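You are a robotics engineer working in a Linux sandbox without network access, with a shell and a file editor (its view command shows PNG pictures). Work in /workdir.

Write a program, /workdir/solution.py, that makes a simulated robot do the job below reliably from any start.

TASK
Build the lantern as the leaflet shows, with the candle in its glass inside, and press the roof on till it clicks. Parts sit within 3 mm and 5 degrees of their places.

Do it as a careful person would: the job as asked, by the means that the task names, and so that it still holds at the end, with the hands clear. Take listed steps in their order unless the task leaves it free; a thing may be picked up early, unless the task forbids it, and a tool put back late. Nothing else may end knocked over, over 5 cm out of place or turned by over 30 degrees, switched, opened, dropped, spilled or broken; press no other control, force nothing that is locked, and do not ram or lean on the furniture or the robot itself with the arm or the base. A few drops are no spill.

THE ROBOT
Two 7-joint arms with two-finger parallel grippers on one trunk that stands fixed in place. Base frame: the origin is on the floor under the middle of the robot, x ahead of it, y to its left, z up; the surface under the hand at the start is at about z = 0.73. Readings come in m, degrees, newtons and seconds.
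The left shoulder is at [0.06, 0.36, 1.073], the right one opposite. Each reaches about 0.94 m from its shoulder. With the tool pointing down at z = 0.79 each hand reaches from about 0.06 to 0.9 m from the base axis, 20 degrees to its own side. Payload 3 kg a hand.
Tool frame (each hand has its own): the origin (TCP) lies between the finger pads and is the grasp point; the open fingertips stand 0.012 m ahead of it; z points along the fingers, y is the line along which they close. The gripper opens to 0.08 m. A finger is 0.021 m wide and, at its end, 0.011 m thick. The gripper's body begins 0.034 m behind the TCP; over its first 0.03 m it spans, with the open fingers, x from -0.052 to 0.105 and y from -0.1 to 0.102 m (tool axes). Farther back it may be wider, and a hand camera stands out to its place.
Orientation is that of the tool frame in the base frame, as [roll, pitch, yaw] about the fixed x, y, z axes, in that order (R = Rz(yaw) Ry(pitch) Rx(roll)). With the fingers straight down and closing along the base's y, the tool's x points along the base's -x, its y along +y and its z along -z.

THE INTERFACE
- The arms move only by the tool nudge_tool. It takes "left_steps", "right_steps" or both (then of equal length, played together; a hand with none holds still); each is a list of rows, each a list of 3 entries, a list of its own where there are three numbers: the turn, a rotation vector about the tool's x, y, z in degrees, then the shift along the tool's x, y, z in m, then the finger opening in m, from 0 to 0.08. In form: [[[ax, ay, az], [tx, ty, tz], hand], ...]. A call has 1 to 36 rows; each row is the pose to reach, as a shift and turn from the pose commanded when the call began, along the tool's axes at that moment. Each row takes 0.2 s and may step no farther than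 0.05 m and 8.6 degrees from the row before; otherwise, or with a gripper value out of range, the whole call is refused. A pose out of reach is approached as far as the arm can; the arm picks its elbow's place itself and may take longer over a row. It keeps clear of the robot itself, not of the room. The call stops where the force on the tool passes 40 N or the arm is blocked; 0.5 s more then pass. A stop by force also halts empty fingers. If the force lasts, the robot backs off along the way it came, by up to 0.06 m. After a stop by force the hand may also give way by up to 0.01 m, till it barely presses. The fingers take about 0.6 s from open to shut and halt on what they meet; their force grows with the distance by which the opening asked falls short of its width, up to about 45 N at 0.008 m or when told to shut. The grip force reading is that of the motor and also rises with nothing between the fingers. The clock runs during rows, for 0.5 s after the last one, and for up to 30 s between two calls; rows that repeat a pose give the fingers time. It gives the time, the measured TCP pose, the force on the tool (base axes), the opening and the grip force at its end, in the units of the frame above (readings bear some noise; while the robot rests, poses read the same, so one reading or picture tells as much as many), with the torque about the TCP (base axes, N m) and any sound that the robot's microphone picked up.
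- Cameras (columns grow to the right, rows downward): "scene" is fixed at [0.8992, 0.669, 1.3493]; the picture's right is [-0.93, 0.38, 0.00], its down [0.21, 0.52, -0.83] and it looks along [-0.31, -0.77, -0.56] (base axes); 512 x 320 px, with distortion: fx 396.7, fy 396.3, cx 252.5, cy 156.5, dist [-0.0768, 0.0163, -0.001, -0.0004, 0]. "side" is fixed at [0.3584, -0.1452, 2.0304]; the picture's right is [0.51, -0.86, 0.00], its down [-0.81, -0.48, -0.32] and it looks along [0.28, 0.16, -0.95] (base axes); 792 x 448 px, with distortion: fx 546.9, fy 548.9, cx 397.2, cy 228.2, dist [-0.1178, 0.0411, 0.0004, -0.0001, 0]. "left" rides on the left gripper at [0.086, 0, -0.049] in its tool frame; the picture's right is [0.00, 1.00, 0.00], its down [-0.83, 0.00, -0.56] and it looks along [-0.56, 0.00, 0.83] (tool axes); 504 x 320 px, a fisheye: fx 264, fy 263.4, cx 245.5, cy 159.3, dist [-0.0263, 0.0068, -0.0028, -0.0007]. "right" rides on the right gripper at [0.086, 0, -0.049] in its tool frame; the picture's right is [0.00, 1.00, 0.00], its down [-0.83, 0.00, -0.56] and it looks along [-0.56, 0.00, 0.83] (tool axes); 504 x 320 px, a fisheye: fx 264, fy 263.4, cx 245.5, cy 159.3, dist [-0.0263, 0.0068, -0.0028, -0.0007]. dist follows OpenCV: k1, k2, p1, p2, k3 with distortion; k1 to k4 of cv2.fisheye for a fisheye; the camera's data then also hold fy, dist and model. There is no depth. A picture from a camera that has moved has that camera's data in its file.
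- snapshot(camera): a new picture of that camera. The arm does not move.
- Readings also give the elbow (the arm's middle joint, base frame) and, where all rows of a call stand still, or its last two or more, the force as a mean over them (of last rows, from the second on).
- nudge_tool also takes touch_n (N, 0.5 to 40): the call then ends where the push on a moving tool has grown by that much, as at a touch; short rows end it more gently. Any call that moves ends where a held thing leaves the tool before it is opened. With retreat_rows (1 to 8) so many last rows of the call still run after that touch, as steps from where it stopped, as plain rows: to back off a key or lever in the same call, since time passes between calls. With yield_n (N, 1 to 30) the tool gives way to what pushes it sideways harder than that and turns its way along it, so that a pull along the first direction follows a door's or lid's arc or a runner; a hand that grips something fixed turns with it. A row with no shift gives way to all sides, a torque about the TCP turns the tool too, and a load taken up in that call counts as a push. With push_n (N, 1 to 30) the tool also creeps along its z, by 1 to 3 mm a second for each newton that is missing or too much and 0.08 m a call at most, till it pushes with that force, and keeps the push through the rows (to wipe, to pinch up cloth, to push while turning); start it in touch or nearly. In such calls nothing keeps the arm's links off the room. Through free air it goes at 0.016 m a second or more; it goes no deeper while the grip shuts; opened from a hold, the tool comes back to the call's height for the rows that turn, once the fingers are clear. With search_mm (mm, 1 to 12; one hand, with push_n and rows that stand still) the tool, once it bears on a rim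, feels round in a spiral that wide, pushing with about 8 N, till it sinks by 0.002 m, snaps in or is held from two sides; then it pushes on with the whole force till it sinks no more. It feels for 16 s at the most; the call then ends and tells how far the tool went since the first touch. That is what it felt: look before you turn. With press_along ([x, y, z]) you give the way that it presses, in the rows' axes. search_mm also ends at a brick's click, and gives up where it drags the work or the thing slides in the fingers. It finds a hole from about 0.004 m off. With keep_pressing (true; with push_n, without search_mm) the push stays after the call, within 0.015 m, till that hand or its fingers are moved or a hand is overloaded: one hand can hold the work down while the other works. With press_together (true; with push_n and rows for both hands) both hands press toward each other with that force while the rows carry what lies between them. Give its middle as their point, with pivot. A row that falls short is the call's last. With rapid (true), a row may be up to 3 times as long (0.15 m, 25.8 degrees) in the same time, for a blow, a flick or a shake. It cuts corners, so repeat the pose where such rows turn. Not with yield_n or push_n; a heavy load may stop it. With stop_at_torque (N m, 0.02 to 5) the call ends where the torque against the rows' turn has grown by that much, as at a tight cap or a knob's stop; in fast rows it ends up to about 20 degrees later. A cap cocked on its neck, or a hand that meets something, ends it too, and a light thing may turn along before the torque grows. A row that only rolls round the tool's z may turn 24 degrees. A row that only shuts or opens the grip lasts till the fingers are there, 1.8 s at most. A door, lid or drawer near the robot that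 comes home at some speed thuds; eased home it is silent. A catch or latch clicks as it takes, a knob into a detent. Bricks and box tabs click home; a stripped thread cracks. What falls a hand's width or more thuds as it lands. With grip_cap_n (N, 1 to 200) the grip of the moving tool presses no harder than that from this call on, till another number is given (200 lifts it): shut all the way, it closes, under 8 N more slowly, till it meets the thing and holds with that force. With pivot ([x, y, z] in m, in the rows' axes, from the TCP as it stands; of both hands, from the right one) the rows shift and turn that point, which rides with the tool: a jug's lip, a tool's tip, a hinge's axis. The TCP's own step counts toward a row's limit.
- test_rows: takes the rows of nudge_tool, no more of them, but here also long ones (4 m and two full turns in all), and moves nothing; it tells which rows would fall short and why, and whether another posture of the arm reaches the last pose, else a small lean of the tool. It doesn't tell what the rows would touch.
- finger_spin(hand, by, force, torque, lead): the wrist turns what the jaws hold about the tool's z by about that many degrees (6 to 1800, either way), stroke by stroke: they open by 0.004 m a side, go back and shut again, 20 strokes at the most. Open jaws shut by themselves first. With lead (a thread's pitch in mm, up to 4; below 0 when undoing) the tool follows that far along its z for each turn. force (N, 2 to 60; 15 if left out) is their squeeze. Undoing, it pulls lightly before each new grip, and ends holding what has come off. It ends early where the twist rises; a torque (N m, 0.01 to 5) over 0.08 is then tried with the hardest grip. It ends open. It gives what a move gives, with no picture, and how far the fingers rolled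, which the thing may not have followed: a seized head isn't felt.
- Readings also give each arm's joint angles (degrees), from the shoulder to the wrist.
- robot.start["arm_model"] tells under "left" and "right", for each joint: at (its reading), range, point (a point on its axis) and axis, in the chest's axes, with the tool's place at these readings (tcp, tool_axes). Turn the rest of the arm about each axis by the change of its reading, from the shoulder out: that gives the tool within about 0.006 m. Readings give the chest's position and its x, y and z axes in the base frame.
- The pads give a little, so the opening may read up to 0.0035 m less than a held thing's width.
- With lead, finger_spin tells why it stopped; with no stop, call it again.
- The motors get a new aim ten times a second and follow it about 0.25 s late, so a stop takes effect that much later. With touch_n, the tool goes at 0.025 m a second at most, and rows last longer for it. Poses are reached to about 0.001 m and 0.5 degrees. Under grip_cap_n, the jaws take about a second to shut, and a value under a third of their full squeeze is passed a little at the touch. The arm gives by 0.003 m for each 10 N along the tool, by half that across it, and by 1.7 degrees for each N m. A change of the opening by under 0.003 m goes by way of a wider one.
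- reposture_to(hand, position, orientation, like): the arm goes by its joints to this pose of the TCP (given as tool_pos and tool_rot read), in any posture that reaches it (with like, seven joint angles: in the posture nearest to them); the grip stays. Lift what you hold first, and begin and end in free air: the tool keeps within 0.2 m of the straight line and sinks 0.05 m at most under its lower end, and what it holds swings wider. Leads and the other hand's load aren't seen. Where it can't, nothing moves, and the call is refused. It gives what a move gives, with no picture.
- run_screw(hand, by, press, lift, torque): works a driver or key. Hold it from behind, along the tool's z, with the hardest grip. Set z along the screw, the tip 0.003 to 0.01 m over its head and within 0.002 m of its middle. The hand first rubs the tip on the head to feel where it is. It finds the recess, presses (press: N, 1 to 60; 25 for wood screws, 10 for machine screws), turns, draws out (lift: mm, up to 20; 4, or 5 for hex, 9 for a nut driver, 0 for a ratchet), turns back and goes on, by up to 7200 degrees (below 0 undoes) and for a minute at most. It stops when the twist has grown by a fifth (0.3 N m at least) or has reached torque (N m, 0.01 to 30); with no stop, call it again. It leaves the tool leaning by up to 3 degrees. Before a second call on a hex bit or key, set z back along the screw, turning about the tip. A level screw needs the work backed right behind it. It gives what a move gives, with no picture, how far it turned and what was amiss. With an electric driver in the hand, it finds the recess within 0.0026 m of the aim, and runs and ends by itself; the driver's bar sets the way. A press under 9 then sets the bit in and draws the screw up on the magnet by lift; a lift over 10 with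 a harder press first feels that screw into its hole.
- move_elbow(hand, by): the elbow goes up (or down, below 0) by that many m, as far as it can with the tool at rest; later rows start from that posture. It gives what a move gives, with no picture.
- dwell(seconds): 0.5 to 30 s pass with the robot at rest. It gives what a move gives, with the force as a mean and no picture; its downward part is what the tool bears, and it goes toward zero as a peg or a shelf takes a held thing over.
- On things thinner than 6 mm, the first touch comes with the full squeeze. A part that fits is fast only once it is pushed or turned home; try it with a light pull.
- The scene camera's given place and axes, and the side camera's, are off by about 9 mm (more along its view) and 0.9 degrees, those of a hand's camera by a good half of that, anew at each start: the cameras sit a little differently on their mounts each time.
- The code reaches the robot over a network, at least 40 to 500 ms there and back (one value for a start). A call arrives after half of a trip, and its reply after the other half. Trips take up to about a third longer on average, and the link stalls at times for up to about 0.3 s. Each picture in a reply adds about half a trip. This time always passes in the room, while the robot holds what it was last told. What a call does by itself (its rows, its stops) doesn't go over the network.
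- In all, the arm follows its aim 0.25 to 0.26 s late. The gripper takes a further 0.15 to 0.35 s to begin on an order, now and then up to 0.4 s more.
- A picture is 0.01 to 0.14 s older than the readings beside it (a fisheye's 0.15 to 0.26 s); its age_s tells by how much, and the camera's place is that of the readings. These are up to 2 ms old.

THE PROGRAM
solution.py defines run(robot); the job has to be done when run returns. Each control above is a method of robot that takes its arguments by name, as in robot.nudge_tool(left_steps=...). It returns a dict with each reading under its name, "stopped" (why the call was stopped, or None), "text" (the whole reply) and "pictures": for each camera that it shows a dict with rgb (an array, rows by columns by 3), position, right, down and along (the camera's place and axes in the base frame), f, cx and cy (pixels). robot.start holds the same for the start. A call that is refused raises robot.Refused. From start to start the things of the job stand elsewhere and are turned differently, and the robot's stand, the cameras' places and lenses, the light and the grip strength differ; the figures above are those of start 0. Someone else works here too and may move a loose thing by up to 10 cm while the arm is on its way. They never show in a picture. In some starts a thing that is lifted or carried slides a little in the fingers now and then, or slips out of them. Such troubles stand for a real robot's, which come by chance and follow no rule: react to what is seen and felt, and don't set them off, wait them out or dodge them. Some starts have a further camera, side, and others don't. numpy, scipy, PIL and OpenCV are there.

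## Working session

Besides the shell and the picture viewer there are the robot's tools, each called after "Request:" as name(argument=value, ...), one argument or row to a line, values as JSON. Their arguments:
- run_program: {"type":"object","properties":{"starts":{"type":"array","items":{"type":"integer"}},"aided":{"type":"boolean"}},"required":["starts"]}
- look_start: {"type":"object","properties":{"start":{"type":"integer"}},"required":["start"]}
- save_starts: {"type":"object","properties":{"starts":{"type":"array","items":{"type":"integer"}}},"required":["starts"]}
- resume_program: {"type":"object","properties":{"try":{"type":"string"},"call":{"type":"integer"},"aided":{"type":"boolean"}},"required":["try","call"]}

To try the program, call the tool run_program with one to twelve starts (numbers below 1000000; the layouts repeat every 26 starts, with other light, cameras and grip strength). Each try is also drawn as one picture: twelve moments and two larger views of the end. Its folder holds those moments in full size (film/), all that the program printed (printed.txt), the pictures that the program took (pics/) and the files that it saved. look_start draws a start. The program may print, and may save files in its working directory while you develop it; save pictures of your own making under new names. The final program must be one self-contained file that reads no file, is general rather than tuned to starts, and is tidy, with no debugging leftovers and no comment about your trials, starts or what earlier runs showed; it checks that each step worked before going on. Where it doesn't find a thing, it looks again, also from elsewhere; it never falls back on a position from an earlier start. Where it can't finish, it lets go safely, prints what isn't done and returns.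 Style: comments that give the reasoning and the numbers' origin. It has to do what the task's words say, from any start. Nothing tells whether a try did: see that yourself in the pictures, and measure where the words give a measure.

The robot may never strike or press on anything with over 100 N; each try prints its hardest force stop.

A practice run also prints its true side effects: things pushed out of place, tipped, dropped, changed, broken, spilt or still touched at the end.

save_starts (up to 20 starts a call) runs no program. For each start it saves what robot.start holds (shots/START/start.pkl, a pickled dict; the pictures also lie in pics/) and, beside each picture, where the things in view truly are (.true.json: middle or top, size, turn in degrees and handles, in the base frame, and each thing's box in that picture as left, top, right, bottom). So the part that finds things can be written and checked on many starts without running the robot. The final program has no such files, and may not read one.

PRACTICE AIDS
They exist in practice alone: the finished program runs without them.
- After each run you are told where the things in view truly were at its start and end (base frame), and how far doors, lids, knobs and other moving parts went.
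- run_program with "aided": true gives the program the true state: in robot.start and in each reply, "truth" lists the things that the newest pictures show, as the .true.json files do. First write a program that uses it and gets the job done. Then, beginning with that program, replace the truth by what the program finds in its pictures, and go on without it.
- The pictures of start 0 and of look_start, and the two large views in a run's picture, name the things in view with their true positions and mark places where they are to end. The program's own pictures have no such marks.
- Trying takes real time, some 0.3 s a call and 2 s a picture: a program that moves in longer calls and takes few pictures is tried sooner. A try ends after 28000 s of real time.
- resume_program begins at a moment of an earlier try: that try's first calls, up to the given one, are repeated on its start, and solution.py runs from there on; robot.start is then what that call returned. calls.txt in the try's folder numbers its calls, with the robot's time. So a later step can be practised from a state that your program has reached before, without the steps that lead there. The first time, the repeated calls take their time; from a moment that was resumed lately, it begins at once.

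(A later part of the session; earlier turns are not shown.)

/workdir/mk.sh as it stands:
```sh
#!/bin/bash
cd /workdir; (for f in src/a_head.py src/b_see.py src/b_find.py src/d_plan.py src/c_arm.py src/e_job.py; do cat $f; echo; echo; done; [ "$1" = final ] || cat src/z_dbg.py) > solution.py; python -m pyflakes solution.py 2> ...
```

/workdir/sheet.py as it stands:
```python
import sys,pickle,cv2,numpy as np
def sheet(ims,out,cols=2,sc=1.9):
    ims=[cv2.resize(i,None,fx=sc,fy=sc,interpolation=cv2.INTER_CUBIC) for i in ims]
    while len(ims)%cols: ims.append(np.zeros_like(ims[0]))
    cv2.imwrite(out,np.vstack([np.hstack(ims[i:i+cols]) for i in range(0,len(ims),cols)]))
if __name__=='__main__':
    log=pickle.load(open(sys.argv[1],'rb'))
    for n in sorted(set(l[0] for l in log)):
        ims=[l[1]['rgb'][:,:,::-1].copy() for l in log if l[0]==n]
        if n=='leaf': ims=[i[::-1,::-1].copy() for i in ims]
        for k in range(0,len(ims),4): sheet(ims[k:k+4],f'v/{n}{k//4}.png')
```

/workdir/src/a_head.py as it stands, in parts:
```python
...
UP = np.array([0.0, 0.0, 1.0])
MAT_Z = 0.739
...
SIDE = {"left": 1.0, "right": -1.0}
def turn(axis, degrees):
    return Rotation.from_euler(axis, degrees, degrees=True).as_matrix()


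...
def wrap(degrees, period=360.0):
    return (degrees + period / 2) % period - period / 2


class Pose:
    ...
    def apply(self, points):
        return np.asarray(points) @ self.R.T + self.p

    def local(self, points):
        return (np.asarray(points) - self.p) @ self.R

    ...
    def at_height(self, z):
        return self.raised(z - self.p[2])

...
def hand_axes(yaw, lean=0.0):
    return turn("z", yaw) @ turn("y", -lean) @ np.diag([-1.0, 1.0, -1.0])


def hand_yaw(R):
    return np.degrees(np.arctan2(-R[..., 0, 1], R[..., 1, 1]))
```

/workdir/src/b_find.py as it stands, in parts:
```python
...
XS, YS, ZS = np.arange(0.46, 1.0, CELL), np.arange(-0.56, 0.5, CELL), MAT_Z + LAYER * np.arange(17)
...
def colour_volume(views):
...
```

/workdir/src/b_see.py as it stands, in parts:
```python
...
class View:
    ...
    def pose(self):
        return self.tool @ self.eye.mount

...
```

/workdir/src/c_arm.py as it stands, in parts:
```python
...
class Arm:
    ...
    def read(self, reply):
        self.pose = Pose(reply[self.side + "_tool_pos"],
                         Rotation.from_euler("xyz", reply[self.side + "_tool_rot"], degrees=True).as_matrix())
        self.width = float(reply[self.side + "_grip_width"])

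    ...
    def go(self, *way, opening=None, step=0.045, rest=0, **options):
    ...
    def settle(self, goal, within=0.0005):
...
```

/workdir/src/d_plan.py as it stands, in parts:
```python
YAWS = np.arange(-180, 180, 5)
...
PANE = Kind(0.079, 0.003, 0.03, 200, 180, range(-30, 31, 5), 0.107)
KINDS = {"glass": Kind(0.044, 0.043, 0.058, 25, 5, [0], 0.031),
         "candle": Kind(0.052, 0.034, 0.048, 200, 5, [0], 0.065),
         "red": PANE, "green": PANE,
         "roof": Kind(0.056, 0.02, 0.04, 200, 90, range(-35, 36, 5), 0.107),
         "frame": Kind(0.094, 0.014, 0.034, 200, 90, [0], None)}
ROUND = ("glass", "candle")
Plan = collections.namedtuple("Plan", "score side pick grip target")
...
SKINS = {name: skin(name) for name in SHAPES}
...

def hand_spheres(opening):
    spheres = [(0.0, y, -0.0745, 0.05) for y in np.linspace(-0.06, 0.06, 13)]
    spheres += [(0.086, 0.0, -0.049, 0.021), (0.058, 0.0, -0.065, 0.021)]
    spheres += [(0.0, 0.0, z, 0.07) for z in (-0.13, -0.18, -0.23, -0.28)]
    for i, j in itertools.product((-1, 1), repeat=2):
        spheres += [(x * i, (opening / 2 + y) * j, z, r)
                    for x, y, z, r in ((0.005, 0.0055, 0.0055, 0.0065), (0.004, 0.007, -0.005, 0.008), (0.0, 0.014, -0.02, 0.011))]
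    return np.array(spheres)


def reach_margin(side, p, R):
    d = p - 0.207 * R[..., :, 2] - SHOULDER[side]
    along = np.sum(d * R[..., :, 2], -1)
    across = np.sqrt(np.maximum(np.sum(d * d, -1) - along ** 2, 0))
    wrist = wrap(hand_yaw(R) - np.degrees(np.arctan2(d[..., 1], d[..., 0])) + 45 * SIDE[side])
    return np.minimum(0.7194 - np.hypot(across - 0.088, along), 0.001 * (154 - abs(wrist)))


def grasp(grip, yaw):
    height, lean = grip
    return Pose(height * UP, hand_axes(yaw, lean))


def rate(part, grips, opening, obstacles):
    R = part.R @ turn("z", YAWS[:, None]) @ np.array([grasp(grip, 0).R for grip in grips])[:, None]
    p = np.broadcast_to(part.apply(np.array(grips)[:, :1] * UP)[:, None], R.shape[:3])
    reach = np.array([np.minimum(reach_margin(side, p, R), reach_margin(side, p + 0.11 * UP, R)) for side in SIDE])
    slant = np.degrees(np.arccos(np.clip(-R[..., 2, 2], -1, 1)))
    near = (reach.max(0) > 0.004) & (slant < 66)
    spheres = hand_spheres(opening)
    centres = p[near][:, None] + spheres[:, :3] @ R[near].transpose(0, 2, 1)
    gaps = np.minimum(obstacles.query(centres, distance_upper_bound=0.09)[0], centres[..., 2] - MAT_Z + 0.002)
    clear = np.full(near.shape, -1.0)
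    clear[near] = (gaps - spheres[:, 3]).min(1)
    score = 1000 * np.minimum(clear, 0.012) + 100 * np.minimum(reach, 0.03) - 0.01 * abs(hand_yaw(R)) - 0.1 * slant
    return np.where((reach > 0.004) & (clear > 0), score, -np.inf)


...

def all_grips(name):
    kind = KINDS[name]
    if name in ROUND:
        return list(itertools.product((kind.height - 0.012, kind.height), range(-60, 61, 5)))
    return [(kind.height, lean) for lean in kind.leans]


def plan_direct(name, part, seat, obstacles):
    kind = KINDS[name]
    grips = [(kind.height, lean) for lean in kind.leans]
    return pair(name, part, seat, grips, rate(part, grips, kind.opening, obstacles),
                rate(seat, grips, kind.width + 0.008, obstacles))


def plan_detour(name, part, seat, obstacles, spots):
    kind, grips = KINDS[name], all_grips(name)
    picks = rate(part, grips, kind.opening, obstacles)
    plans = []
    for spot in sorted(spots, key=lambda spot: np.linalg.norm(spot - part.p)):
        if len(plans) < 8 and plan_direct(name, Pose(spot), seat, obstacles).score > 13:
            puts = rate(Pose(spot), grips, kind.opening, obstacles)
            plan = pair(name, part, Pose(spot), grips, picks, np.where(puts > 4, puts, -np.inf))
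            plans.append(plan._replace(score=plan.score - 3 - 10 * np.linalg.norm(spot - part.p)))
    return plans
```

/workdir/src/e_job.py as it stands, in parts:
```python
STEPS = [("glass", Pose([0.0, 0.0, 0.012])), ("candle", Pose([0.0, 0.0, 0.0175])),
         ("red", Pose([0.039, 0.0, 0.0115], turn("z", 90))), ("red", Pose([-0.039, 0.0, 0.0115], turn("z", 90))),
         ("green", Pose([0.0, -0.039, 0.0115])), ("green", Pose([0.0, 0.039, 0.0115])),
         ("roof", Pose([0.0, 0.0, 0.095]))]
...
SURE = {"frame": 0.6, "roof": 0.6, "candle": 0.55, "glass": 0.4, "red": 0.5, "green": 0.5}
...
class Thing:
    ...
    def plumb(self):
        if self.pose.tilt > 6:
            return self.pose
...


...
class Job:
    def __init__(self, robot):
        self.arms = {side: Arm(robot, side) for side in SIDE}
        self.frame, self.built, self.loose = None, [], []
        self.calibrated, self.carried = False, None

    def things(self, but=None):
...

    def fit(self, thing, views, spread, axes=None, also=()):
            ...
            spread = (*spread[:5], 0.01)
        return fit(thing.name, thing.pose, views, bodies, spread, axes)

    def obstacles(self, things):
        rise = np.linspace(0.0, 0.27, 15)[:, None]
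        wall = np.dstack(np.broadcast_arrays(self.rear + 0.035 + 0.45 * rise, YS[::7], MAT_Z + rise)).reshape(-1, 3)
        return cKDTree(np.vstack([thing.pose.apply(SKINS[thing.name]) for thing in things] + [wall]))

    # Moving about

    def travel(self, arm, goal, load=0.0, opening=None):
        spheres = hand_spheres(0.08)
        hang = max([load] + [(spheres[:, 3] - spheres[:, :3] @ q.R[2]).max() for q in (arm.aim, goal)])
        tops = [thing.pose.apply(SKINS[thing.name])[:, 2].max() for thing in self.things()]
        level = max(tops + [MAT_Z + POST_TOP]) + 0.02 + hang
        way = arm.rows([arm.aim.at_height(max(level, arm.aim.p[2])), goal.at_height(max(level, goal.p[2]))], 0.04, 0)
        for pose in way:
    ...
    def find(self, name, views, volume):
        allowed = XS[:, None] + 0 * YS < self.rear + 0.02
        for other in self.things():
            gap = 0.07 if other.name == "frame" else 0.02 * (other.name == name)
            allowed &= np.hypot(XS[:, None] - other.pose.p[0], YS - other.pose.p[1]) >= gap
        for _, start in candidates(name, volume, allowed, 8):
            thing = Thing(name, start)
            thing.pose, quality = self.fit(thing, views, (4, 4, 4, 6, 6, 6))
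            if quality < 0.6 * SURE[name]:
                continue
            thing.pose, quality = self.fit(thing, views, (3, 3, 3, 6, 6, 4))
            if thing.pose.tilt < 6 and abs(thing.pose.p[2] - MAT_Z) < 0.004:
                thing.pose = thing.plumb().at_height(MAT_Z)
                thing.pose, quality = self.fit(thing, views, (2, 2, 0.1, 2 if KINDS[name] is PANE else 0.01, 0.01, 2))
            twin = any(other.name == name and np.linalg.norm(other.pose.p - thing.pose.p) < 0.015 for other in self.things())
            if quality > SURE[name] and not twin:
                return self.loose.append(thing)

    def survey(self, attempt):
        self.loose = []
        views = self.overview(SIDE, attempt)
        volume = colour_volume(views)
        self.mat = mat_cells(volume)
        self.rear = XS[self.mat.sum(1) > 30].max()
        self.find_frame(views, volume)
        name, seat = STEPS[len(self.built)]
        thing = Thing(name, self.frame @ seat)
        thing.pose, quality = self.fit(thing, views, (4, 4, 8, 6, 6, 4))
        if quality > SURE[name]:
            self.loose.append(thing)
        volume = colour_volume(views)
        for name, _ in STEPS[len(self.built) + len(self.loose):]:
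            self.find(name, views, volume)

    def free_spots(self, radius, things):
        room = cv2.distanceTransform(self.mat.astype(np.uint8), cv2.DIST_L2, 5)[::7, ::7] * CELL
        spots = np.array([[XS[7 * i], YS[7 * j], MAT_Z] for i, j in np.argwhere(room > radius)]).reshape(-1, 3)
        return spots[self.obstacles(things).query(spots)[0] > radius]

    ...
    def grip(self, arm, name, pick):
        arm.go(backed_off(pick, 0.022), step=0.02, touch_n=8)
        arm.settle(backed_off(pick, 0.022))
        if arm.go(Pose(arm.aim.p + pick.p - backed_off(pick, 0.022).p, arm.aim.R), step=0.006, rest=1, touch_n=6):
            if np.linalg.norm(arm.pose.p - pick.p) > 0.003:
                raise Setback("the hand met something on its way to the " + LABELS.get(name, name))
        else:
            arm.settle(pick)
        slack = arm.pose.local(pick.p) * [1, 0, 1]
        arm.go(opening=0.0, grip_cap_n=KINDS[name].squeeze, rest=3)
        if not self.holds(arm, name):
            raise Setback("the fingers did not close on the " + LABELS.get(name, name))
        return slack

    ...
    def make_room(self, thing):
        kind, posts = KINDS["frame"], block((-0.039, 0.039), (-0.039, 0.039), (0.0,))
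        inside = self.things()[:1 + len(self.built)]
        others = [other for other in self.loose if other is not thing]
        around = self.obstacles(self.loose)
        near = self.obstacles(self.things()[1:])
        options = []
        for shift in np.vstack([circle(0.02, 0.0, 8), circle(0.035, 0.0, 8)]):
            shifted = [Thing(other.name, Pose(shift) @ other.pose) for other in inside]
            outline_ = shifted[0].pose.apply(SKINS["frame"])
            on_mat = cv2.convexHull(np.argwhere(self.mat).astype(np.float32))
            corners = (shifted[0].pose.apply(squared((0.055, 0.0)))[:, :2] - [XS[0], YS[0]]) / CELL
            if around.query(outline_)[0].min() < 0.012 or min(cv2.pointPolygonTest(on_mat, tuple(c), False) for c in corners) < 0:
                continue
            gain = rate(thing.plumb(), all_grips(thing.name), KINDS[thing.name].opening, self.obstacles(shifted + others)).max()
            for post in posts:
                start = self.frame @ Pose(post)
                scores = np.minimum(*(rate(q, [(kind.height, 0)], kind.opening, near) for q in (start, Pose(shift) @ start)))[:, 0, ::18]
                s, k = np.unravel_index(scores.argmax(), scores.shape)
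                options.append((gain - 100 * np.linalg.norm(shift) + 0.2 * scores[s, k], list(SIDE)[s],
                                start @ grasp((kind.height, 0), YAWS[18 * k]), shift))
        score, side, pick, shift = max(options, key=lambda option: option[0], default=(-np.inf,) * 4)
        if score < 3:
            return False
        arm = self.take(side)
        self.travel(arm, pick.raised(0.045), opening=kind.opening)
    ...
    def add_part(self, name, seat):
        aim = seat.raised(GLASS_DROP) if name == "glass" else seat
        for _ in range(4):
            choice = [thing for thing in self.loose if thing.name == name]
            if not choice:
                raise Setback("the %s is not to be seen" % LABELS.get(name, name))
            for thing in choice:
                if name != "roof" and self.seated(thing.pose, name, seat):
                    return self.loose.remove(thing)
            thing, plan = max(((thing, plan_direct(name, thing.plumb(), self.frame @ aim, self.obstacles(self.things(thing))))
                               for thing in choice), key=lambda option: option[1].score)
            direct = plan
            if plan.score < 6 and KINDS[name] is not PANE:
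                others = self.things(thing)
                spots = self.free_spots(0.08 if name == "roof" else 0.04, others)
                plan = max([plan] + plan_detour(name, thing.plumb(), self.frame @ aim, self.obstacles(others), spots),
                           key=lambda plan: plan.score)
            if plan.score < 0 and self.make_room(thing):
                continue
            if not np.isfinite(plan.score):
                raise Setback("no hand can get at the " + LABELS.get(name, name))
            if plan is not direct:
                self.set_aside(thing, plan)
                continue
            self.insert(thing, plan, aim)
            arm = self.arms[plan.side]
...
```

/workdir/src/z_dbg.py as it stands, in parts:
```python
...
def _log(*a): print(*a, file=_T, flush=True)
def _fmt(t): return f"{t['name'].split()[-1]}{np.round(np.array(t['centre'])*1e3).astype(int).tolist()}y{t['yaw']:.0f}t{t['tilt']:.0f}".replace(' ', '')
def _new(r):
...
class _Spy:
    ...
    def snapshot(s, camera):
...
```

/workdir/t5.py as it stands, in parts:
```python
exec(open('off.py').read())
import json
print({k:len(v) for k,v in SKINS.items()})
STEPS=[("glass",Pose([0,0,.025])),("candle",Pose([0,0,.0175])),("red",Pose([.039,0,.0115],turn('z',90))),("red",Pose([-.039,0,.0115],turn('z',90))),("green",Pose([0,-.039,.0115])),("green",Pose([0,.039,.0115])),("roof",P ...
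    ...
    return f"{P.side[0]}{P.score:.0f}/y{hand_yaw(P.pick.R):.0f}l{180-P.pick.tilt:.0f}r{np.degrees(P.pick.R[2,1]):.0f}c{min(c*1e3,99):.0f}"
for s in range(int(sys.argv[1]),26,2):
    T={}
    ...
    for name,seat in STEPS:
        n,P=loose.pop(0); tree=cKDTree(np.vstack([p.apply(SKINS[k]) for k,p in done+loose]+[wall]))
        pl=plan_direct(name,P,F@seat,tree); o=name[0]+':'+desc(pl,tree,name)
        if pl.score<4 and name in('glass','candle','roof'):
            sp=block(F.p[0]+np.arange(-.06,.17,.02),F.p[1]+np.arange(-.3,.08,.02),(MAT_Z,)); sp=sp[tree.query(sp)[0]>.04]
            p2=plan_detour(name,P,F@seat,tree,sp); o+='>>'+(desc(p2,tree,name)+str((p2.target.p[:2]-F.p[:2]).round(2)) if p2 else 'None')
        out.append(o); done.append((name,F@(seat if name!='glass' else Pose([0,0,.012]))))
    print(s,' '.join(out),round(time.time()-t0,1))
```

```bash
cd /workdir && python - <<'E'
exec(open('off.py').read())
sp=hand_spheres(.048)
for l in open(sorted(glob.glob('runs/012_start*/probe.txt'))[0]):
    a=l.split(); s=np.sign(float(a[0])); c=np.array(a[3:],float)/1e3
    P=np.array([c+s*np.array([(u+v)/2**.5,(u-v)/2**.5,0]) for u in np.linspace(0,.014,8) for v in np.linspace(0,.014,8)])
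    g=(np.linalg.norm(P[:,None]-sp[:,:3],axis=2)-sp[:,3]).min()
    print(a[2][0],*a[3:],'model gap',round(g*1e3,1),end=' | ' if abs(float(a[0])) not in(.056,.108) else '\n')
E
```

```text
T -25.0 0.1 -34.0 model gap -2.4 | T -35.2 0.8 -45.0 model gap -4.1 | T -45.4 -0.3 -45.1 model gap 4.1 | T -49.6 0.4 -45.0 model gap 7.7 | F -55.7 0.1 -76.9 model gap 5.8
T -24.6 15.6 -34.1 model gap -2.5 | T -35.3 15.8 -45.1 model gap -3.9 | T -44.3 14.0 -45.0 model gap 3.4 | T -49.7 15.6 -45.1 model gap 7.9 | F -56.6 14.7 -74.9 model gap 6.8
T -25.1 -15.7 -34.2 model gap -2.3 | T -34.3 -14.3 -45.0 model gap -4.6 | T -44.9 -15.4 -45.0 model gap 3.9 | T -50.0 -15.9 -45.1 model gap 8.1 | F -55.6 -14.8 -76.1 model gap 5.8
T -23.7 28.3 -34.1 model gap -3.1 | T -33.9 28.0 -45.8 model gap -5.5 | T -45.8 28.2 -60.9 model gap -2.2 | T -49.9 28.9 -70.8 model gap 0.0 | F -56.4 28.0 -75.5 model gap 6.4
T -26.1 -27.4 -34.1 model gap -1.8 | T -35.1 -27.7 -55.5 model gap -10.0 | T -45.0 -27.6 -71.8 model gap -4.9 | F -50.1 -27.9 -76.3 model gap 0.2 | F -56.8 -28.0 -76.1 model gap 6.9
T 39.5 -0.6 -71.4 model gap -14.5 | T 54.5 -0.3 -70.8 model gap -15.2 | T 69.7 0.6 -53.4 model gap -16.5 | T 84.8 -0.9 -49.2 model gap -20.4 | T 98.9 -0.8 -56.5 model gap -6.1 | T 108.0 -0.1 -71.6 model gap 10.5
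T 39.9 25.6 -55.8 model gap -5.7 | F 55.3 23.8 -75.6 model gap -2.1 | F 70.3 24.5 -75.7 model gap 7.1 | F 84.4 26.0 -75.7 model gap 11.3 | F 98.0 23.9 -75.8 model gap 15.9 | F 107.6 24.1 -76.4 model gap 21.4
T 39.7 -24.5 -67.0 model gap -9.3 | F 56.0 -25.1 -76.0 model gap -0.6 | F 69.3 -25.4 -76.3 model gap 7.3 | F 84.8 -25.8 -76.3 model gap 11.8 | F 97.8 -25.1 -76.5 model gap 16.9 | F 107.5 -25.3 -76.0 model gap 21.7
```

```bash
cd /workdir && cat src/a_head.py src/b_see.py src/b_find.py src/d_plan.py src/c_arm.py > solution.py && cat >> solution.py <<'E'

def run(robot):
    R, L = Arm(robot, 'right'), Arm(robot, 'left')
    L.go(Pose([0.5, 0.45, 1.05], hand_axes(0)))
    R.go(Pose([0.6, -0.1, 0.95], hand_axes(45)), opening=0.048)
    out = []
    def frame():
        t = [t for t in robot.snapshot(camera='scene')['truth'] if 'frame' in t['name']][0]
        return Pose([*t['centre'][:2], MAT_Z], turn('z', wrap(t['yaw'], 90)))
    ends = [(x, y) for x in (0, .018, -.018, .032) for y in (.07, .09, .098, .108)]
    for yaw, L in ((-45, ends), (135, [(x, -y) for x, y in ends]), (45, [(-x, y) for y in (.06, .075, .09, -.06, -.075, -.09) for x in (.022, .034, .046)])):
        for n, (x, y) in enumerate(L):
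            if n % 2 == 0: F = frame()
            A = hand_axes(yaw); corner = F.apply([-.046, -.046, .102]); p = corner-A@[x, y, 0]
            R.go(R.aim.at_height(.86), Pose([*p[:2], .86], A)); R.settle(Pose([*p[:2], .825], A), .0008)
            hit = R.go(R.aim.at_height(.77), step=0.004, touch_n=3)
            out.append((yaw, hit, *np.round(R.pose.local(corner)*1e3, 1), *R.pose.R.T@F.R@[1,0,0], *R.pose.R.T@F.R@[0,1,0]))
    R.go(R.aim.at_height(.9))
    open('probe.txt', 'w').write('\n'.join(' '.join(map(str, o)) for o in out))
E
python - <<'E'
def sub(f,a,b):
    s=open(f).read(); assert a in s,(f,a); open(f,'w').write(s.replace(a,b))
sub('/workdir/src/d_plan.py','''    spheres += [(0.086, 0.0, -0.049, 0.021), (0.058, 0.0, -0.065, 0.021)]
''','''    spheres += [(0.094, 0.0, -0.073, 0.026), (0.06, 0.0, -0.087, 0.02), (-0.038, 0.0, -0.066, 0.022)]
    spheres += [(-0.046, y, -0.051, 0.0085) for y in (-0.014, -0.005, 0.005, 0.014)]
''')
E
```

```text
(no output)
```

Request:
run_program(
  starts=[5],
  aided=true,
)

```text
start 5: the program ran to its end; ended at 329 s after 199 calls; force stops 0; side effects: none; picture: runs/013_start5/film.png
truly, at the start (base frame, m): amber votive glass middle [0.637, -0.32, 0.759], turned 177.0 degrees; striped votive candle middle [0.845, -0.25, 0.77], turned -1.0 degrees; lantern pane middle [0.715, 0.267, 0.783], turned 0.0 degrees; lantern pane middle [0.715, 0.167, 0.783], turned 0.0 degrees; lantern pane middle [0.715, 0.217, 0.783], turned 0.0 degrees; lantern pane middle [0.715, 0.117, 0.783], turned 0.0 degrees; lantern roof middle [0.823, 0.003, 0.77], turned 96.0 degrees; lantern frame middle [0.68, -0.02, 0.79], turned -90.0 degrees; lantern board middle [0.735, -0.02, 0.743], turned -90.0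 degrees; lantern leaflet middle [1.032, -0.034, 0.863], turned -90.0 degrees
truly, at the end (base frame, m): amber votive glass middle [0.637, -0.32, 0.759], turned 177.0 degrees; striped votive candle middle [0.845, -0.25, 0.77], turned -1.0 degrees; lantern pane middle [0.715, 0.267, 0.783], turned 0.0 degrees; lantern pane middle [0.715, 0.167, 0.783], turned 0.0 degrees; lantern pane middle [0.715, 0.217, 0.783], turned 0.0 degrees; lantern pane middle [0.715, 0.117, 0.783], turned 0.0 degrees; lantern roof middle [0.823, 0.003, 0.77], turned 96.0 degrees; lantern frame middle [0.68, -0.02, 0.79], turned -90.0 degrees; lantern board middle [0.735, -0.02, 0.743], turned -90.0 degrees
```

```bash
cd /workdir && cat > t7.py <<'E'
exec(open('off.py').read())
sp=hand_spheres(.048); out=[]
for l in open(sorted(glob.glob('runs/013_start*/probe.txt'))[0]):
    a=l.split(); c=np.array(a[2:5],float)/1e3; U,W=np.array(a[5:],float).reshape(2,3)
    P=np.array([c+u*U+v*W for u in np.linspace(0,.014,8) for v in np.linspace(0,.014,8)])
    g=(np.linalg.norm(P[:,None]-sp[:,:3],axis=2)-sp[:,3]).min()
    out.append(f"{a[1][0]} {c[0]*1e3:.0f} {c[1]*1e3:.0f} {c[2]*1e3:.0f} g{g*1e3:.0f}")
for i in range(0,len(out),8): print(' | '.join(out[i:i+8]))
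E
python t7.py
```

```text
T 0 70 -26 g-0 | T 1 90 -34 g0 | T -0 98 -34 g5 | T 0 108 -66 g-1 | T 18 70 -29 g-1 | T 18 89 -34 g3 | T 19 97 -34 g8 | F 17 108 -70 g1
T -19 70 -29 g0 | T -18 90 -34 g3 | T -18 98 -34 g8 | F -18 108 -71 g1 | T 32 70 -34 g0 | T 32 90 -34 g9 | T 32 97 -34 g13 | F 32 108 -71 g8
T 0 -69 -33 g-7 | T -1 -90 -34 g0 | T 0 -98 -34 g6 | F -0 -108 -71 g-2 | T 18 -70 -34 g-5 | T 18 -90 -34 g4 | T 18 -98 -34 g8 | F 17 -107 -71 g0
T -18 -69 -34 g-5 | T -17 -90 -34 g3 | T -17 -98 -34 g8 | F -18 -107 -71 g1 | T 32 -70 -34 g0 | T 31 -90 -34 g9 | T 32 -98 -34 g14 | F 32 -107 -70 g7
T -23 60 -28 g1 | T -34 60 -36 g1 | T -46 59 -49 g3 | T -22 75 -32 g0 | T -34 75 -40 g0 | T -46 74 -55 g2 | T -21 90 -34 g4 | T -34 90 -53 g1
F -45 89 -72 g4 | T -21 -60 -34 g-4 | T -34 -60 -44 g-5 | T -46 -59 -62 g-2 | T -22 -75 -34 g-2 | T -34 -76 -51 g-6 | F -46 -74 -70 g-2 | T -22 -89 -34 g5
T -34 -90 -67 g-4 | F -46 -90 -71 g5
```

```bash
cd /workdir && python - <<'E'
import re
def sub(f,a,b):
    s=open(f).read(); assert a in s,(f,a); open(f,'w').write(s.replace(a,b))
s=open('src/d_plan.py').read()
a=s.index('def hand_spheres'); b=s.index('def reach_margin')
s=s[:a]+'''def hand_spheres(opening):
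    spheres = [(0.0, 0.058, -0.073, 0.051), (0.0, -0.057, -0.081, 0.051)]
    spheres += [(0.0, y, -0.065, 0.032) for y in np.linspace(-0.072, 0.072, 7)]
    spheres += [(x, y, -0.04, 0.008) for x in (-0.026, 0.026) for y in np.linspace(-0.096, 0.096, 17)]
    spheres += [(x, y, -0.044, 0.012) for x in (-0.008, 0.008) for y in (-0.092, 0.092)]
    spheres += [(-0.046, y, -0.051, 0.0085) for y in (-0.014, -0.005, 0.005, 0.014)] + [(-0.036, 0.0, -0.068, 0.022)]
    spheres += [(0.094, 0.0, -0.073, 0.026), (0.055, 0.0, -0.09, 0.023)]
    spheres += [(0.0, 0.0, -0.12, 0.055), (0.0, 0.0, -0.17, 0.07), (0.0, 0.0, -0.22, 0.07), (0.0, 0.0, -0.27, 0.07)]
    for i, j in itertools.product((-1, 1), repeat=2):
        spheres += [(x * i, (opening / 2 + y) * j, z, r)
                    for x, y, z, r in ((0.005, 0.0055, 0.0055, 0.0065), (0.004, 0.007, -0.005, 0.008), (0.0, 0.014, -0.02, 0.011))]
    return np.unique(spheres, axis=0)


'''+s[b:]
a=s.index('def rate('); 
s=s[:a]+'''def all_grips(name):
    kind = KINDS[name]
    if name in ROUND:
        return list(itertools.product((kind.height - 0.012, kind.height), range(-60, 61, 5)))
    return [(kind.height, lean) for lean in kind.leans]


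def pair(name, part, target, grips, picks, puts):
    shape = (2, len(grips), -1, KINDS[name].period // 5)
    picks, puts = picks.reshape(shape), puts.reshape(shape)
    total = picks.max(2) + 0.5 * puts.max(2)
    if KINDS[name] is PANE:
        total = total[..., :1]
    s, g, k = np.unravel_index(total.argmax(), total.shape)
    first, second = (YAWS.reshape(shape[2:])[scores[s, g, :, k].argmax(), k] for scores in (picks, puts))
    score = picks[s, g, :, k].max() if np.isfinite(total[s, g, k]) else -np.inf
    return Plan(score, list(SIDE)[s], part @ grasp(grips[g], first), grasp(grips[g], second), target)


class Room:
    def __init__(self, things, rear, blocked):
        rise = np.linspace(0.0, 0.27, 15)[:, None]
        leaflet = np.dstack(np.broadcast_arrays(rear + 0.035 + 0.45 * rise, YS[::7], MAT_Z + rise)).reshape(-1, 3)
        self.tree = cKDTree(np.vstack([thing.pose.apply(SKINS[thing.name]) for thing in things] + [leaflet]))
        self.blocked = blocked

    def distance(self, points):
        return self.tree.query(points, distance_upper_bound=0.09)[0]

    def rate(self, part, grips, opening):
        R = part.R @ turn("z", YAWS[:, None]) @ np.array([grasp(grip, 0).R for grip in grips])[:, None]
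        p = np.broadcast_to(part.apply(np.array(grips)[:, :1] * UP)[:, None], R.shape[:3])
        reach = np.array([np.minimum(reach_margin(side, p, R), reach_margin(side, p + 0.11 * UP, R)) for side in SIDE])
        slant = np.degrees(np.arccos(np.clip(-R[..., 2, 2], -1, 1)))
        near = (reach.max(0) > 0.004) & (slant < 66)
        spheres = hand_spheres(opening)
        centres = p[near][:, None] + spheres[:, :3] @ R[near].transpose(0, 2, 1)
        clear = np.full(near.shape, -1.0)
        clear[near] = (np.minimum(self.distance(centres), centres[..., 2] - MAT_Z + 0.002) - spheres[:, 3]).min(1)
        score = 1000 * np.minimum(clear, 0.012) + 100 * np.minimum(reach, 0.03) - 0.01 * abs(hand_yaw(R)) - 0.1 * slant
        for tool in self.blocked:
            score -= 12 * ((np.linalg.norm(p - tool.p, axis=-1) < 0.02) & (np.linalg.norm(R - tool.R, axis=(-2, -1)) < 0.6))
        return np.where((reach > 0.004) & (clear > 0), score, -np.inf)

    def direct(self, name, part, seat):
        kind = KINDS[name]
        grips = [(kind.height, lean) for lean in kind.leans]
        return pair(name, part, seat, grips, self.rate(part, grips, kind.opening), self.rate(seat, grips, kind.width + 0.008))

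    def detours(self, name, part, seat, spots):
        kind, grips = KINDS[name], all_grips(name)
        picks = self.rate(part, grips, kind.opening)
        plans = []
        for spot in sorted(spots, key=lambda spot: np.linalg.norm(spot - part.p)):
            if len(plans) < 8 and self.direct(name, Pose(spot), seat).score > 13:
                puts = self.rate(Pose(spot), grips, kind.opening)
                plan = pair(name, part, Pose(spot), grips, picks, np.where(puts > 4, puts, -np.inf))
                plans.append(plan._replace(score=plan.score - 2 - 10 * np.linalg.norm(spot - part.p)))
        return plans
'''
open('src/d_plan.py','w').write(s)
f='src/e_job.py'
s=open(f).read(); a=s.index('    def obstacles('); b=s.index('    # Moving about')
open(f,'w').write(s[:a]+'''    def room(self, things):
        return Room(things, self.rear, self.blocked)

'''+s[b:])
sub(f,'self.frame, self.built, self.loose = None, [], []','self.frame, self.built, self.loose, self.blocked = None, [], [], []')
sub(f,'return spots[self.obstacles(things).query(spots)[0] > radius]','return spots[self.room(things).distance(spots) > radius]')
sub(f,'''        around = self.obstacles(self.loose)
        near = self.obstacles(self.things()[1:])
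''','''        around, near = self.room(self.loose), self.room(self.things()[1:])
''')
sub(f,'around.query(outline_)[0].min()','around.distance(outline_).min()')
sub(f,'rate(thing.plumb(), all_grips(thing.name), KINDS[thing.name].opening, self.obstacles(shifted + others))','self.room(shifted + others).rate(thing.plumb(), all_grips(thing.name), KINDS[thing.name].opening)')
sub(f,'rate(q, [(kind.height, 0)], kind.opening, near)','near.rate(q, [(kind.height, 0)], kind.opening)')
sub(f,'plan_direct(name, thing.plumb(), self.frame @ aim, self.obstacles(self.things(thing)))','self.room(self.things(thing)).direct(name, thing.plumb(), self.frame @ aim)')
sub(f,'plan_detour(name, thing.plumb(), self.frame @ aim, self.obstacles(others), spots)','self.room(others).detours(name, thing.plumb(), self.frame @ aim, spots)')
sub(f,'if plan.score < 6 and','if plan.score < 8 and')
sub(f,'if plan.score < 0 and self.make_room','if plan.score < 2 and self.make_room')
sub(f,'''            if np.linalg.norm(arm.pose.p - pick.p) > 0.003:
''','''            if np.linalg.norm(arm.pose.p - pick.p) > 0.003:
                self.blocked.append(pick)
''')
sub(f,'''        name, seat = STEPS[len(self.built)]
        thing = Thing(name, self.frame @ seat)
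        thing.pose, quality = self.fit(thing, views, (4, 4, 8, 6, 6, 4))
        if quality > SURE[name]:
            self.loose.append(thing)
        volume = colour_volume(views)
        for name, _ in STEPS[len(self.built) + len(self.loose):]:
            self.find(name, views, volume)
''','''        volume = colour_volume(views)
        unseen = [name for name, _ in STEPS[len(self.built):] if not self.find(name, views, volume)]
        name, seat = STEPS[len(self.built)]
        if name in unseen:
            pose, quality = self.fit(Thing(name, self.frame @ seat), views, (4, 4, 6, 6, 6, 4))
            if quality > 0.8 * SURE[name] and self.frame.local(pose.p)[2] > seat.p[2] - 0.004:
                self.loose.append(Thing(name, pose))
''')
sub(f,'''                return self.loose.append(thing)
''','''                self.loose.append(thing)
                return True
        return False
''')
sub('src/z_dbg.py',"y{t['yaw']:.0f}t{t['tilt']:.0f}","y{t.get('yaw',0):.0f}t{t.get('tilt',0):.0f}")
s=open('t5.py').read()
s=s.replace("tree=cKDTree(np.vstack([p.apply(SKINS[k]) for k,p in done+loose]+[wall]))","room=Room([TT(k,p) for k,p in done+loose],F.p[0]+.21,[]); tree=room.tree").replace("plan_direct(name,P,F@seat,tree)","room.direct(name,P,F@seat)").replace("plan_detour(name,P,F@seat,tree,sp)","max(room.detours(name,P,F@seat,sp),key=lambda p:p.score)").replace("pl.score<4","pl.score<8").replace("import json","import json\nTT=collections.namedtuple('TT','name pose')").replace("out.append(o);","out+=[o] if pl.score<11 else [];")
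open('t5.py','w').write(s)
E
./mk.sh; python t7.py; python t5.py 0 > v/o0.txt & python t5.py 1 > v/o1.txt; wait; cat v/o0.txt v/o1.txt | sed 's/r-\?0c/c/g; s/l0c/c/g' | grep : | grep -v frame
```

```text
939 solution.py
T 0 70 -26 g-2 | T 1 90 -34 g-1 | T -0 98 -34 g2 | T 0 108 -66 g-0 | T 18 70 -29 g-2 | T 18 89 -34 g-2 | T 19 97 -34 g0 | F 17 108 -70 g2
T -19 70 -29 g-2 | T -18 90 -34 g-2 | T -18 98 -34 g1 | F -18 108 -71 g2 | T 32 70 -34 g-2 | T 32 90 -34 g-2 | T 32 97 -34 g-0 | F 32 108 -71 g8
T 0 -69 -33 g-1 | T -1 -90 -34 g-1 | T 0 -98 -34 g2 | F -0 -108 -71 g1 | T 18 -70 -34 g-2 | T 18 -90 -34 g-2 | T 18 -98 -34 g1 | F 17 -107 -71 g3
T -18 -69 -34 g-1 | T -17 -90 -34 g-2 | T -17 -98 -34 g2 | F -18 -107 -71 g3 | T 32 -70 -34 g-2 | T 31 -90 -34 g-2 | T 32 -98 -34 g-0 | F 32 -107 -70 g9
T -23 60 -28 g-1 | T -34 60 -36 g-1 | T -46 59 -49 g1 | T -22 75 -32 g-1 | T -34 75 -40 g-1 | T -46 74 -55 g1 | T -21 90 -34 g-2 | T -34 90 -53 g0
F -45 89 -72 g4 | T -21 -60 -34 g-2 | T -34 -60 -44 g-1 | T -46 -59 -62 g-1 | T -22 -75 -34 g-2 | T -34 -76 -51 g-2 | F -46 -74 -70 g-1 | T -22 -89 -34 g-2
T -34 -90 -67 g-2 | F -46 -90 -71 g6
2 g:l-inf/y-180c32>>r8/y-180l15c16[ 0.12 -0.08] 9.7
4 r:l11/y-0l20c10 2.4
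6 g:l-inf/y-180c20>>r6/y-20l25c14[-0.04 -0.12] 12.7
8 c:l-inf/y-180c-4>>r8/y25l35c18[ 0.1  -0.06] 10.2
16 g:l3/y-10c1>>l0/y175l5c7[-0.02 -0.12] 13.4
1 c:l-inf/y-180c2>>l-inf/y-180l60c-48[ 0.06 -0.1 ] 11.1
5 r:r11/y-169l25c15 2.9
7 r:r11/y31l25c12 2.7
9 g:l-inf/y-180c6>>r7/y45l25c12[ 0.12 -0.06] 6.1
11 c:l-inf/y-180c37>>r11/y15l10c12[ 0.12 -0.06] 8.5
19 r:l11/y-0l20c10 r:r9/y-167l25c13 2.4
21 g:r7/y90c5>>r11/y85l10c12[ 0.   -0.12] 10.9
23 g:l-inf/y-180c9>>r8/y30l25c19[-0.02 -0.12] 14.9Traceback (most recent call last):
  File "/workdir/t5.py", line 23, in <module>
    p2=max(room.detours(name,P,F@seat,sp),key=lambda p:p.score); o+='>>'+(desc(p2,tree,name)+str((p2.target.p[:2]-F.p[:2]).round(2)) if p2 else 'None')
ValueError: max() iterable argument is empty
```

```bash
cd /workdir && python - <<'E'
def sub(f,a,b):
    s=open(f).read(); assert a in s,(f,a); open(f,'w').write(s.replace(a,b))
f='src/d_plan.py'
sub(f,'score = 1000 * np.minimum(clear, 0.012) + 100','score = np.interp(clear, (0.0, 0.004, 0.012), (-8, 4, 12)) + 100')
sub(f,'''            if len(plans) < 8 and self.direct(name, Pose(spot), seat).score > 13:
''','''            onward = self.direct(name, Pose(spot), seat).score
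            if onward > 9:
''')
sub(f,'''                plans.append(plan._replace(score=plan.score - 2 - 10 * np.linalg.norm(spot - part.p)))
''','''                plans.append(plan._replace(score=plan.score - 5 + 0.25 * onward - 5 * np.linalg.norm(spot - part.p)))
            if sum(np.isfinite(plan.score) for plan in plans) == 6 or len(plans) == 16:
                break
''')
sub('src/e_job.py','if plan.score < 2 and self.make_room','if plan.score < -1 and self.make_room')
E
./mk.sh; sed -i 's/for s in range(int(sys.argv\[1\]),26,2)/for s in eval(sys.argv[1])/' t5.py; python t5.py 18,16,2 > v/o0.txt & python t5.py 21,13,24,22 > v/o1.txt; wait; cat v/o0.txt v/o1.txt | sed 's/r-\?0c/c/g; s/l0c/c/g' | grep : | grep -v frame
```

```text
942 solution.py
21 g:r7/y90c5>>r12/y85l10c12[ 0.   -0.12] 7.7
24 g:l-inf/y-180c9>>r7/y45l25c14[ 0.08 -0.14] 11.6Traceback (most recent call last):
  File "/workdir/t5.py", line 23, in <module>
    p2=max(room.detours(name,P,F@seat,sp),key=lambda p:p.score); o+='>>'+(desc(p2,tree,name)+str((p2.target.p[:2]-F.p[:2]).round(2)) if p2 else 'None')
ValueError: max() iterable argument is empty
```

```bash
cd /workdir && sed -i 's/np.arange(-.3,.08,.02),(MAT_Z,)); /np.arange(-.3,.31,.02),(MAT_Z,)); sp=sp[(sp[:,1]<F.p[1]+.08)|(abs(sp[:,0]-F.p[0]-.035)>.085)]; /; s/key=lambda p:p.score)/key=lambda p:p.score,default=None)/' t5.py; python t5.py 18,16 > v/o0.txt & python t5.py 13,22,2 > v/o1.txt; wait; cat v/o0.txt v/o1.txt | sed 's/r-\?0c/c/g; s/l0c/c/g' | grep : | grep -v frame
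```

```text
18 g:l5/y80c4>>l11/y-20l10c12[-0.06  0.16] c:l-inf/y-180c-8>>r13/y50c12[-0.06 -0.12] 13.7
16 g:l-3/y175c1>>l2/y175l5c7[0.14 0.22] 7.8
2 g:l-inf/y-180c32>>r9/y-180l15c16[ 0.1  -0.08] 7.9
```

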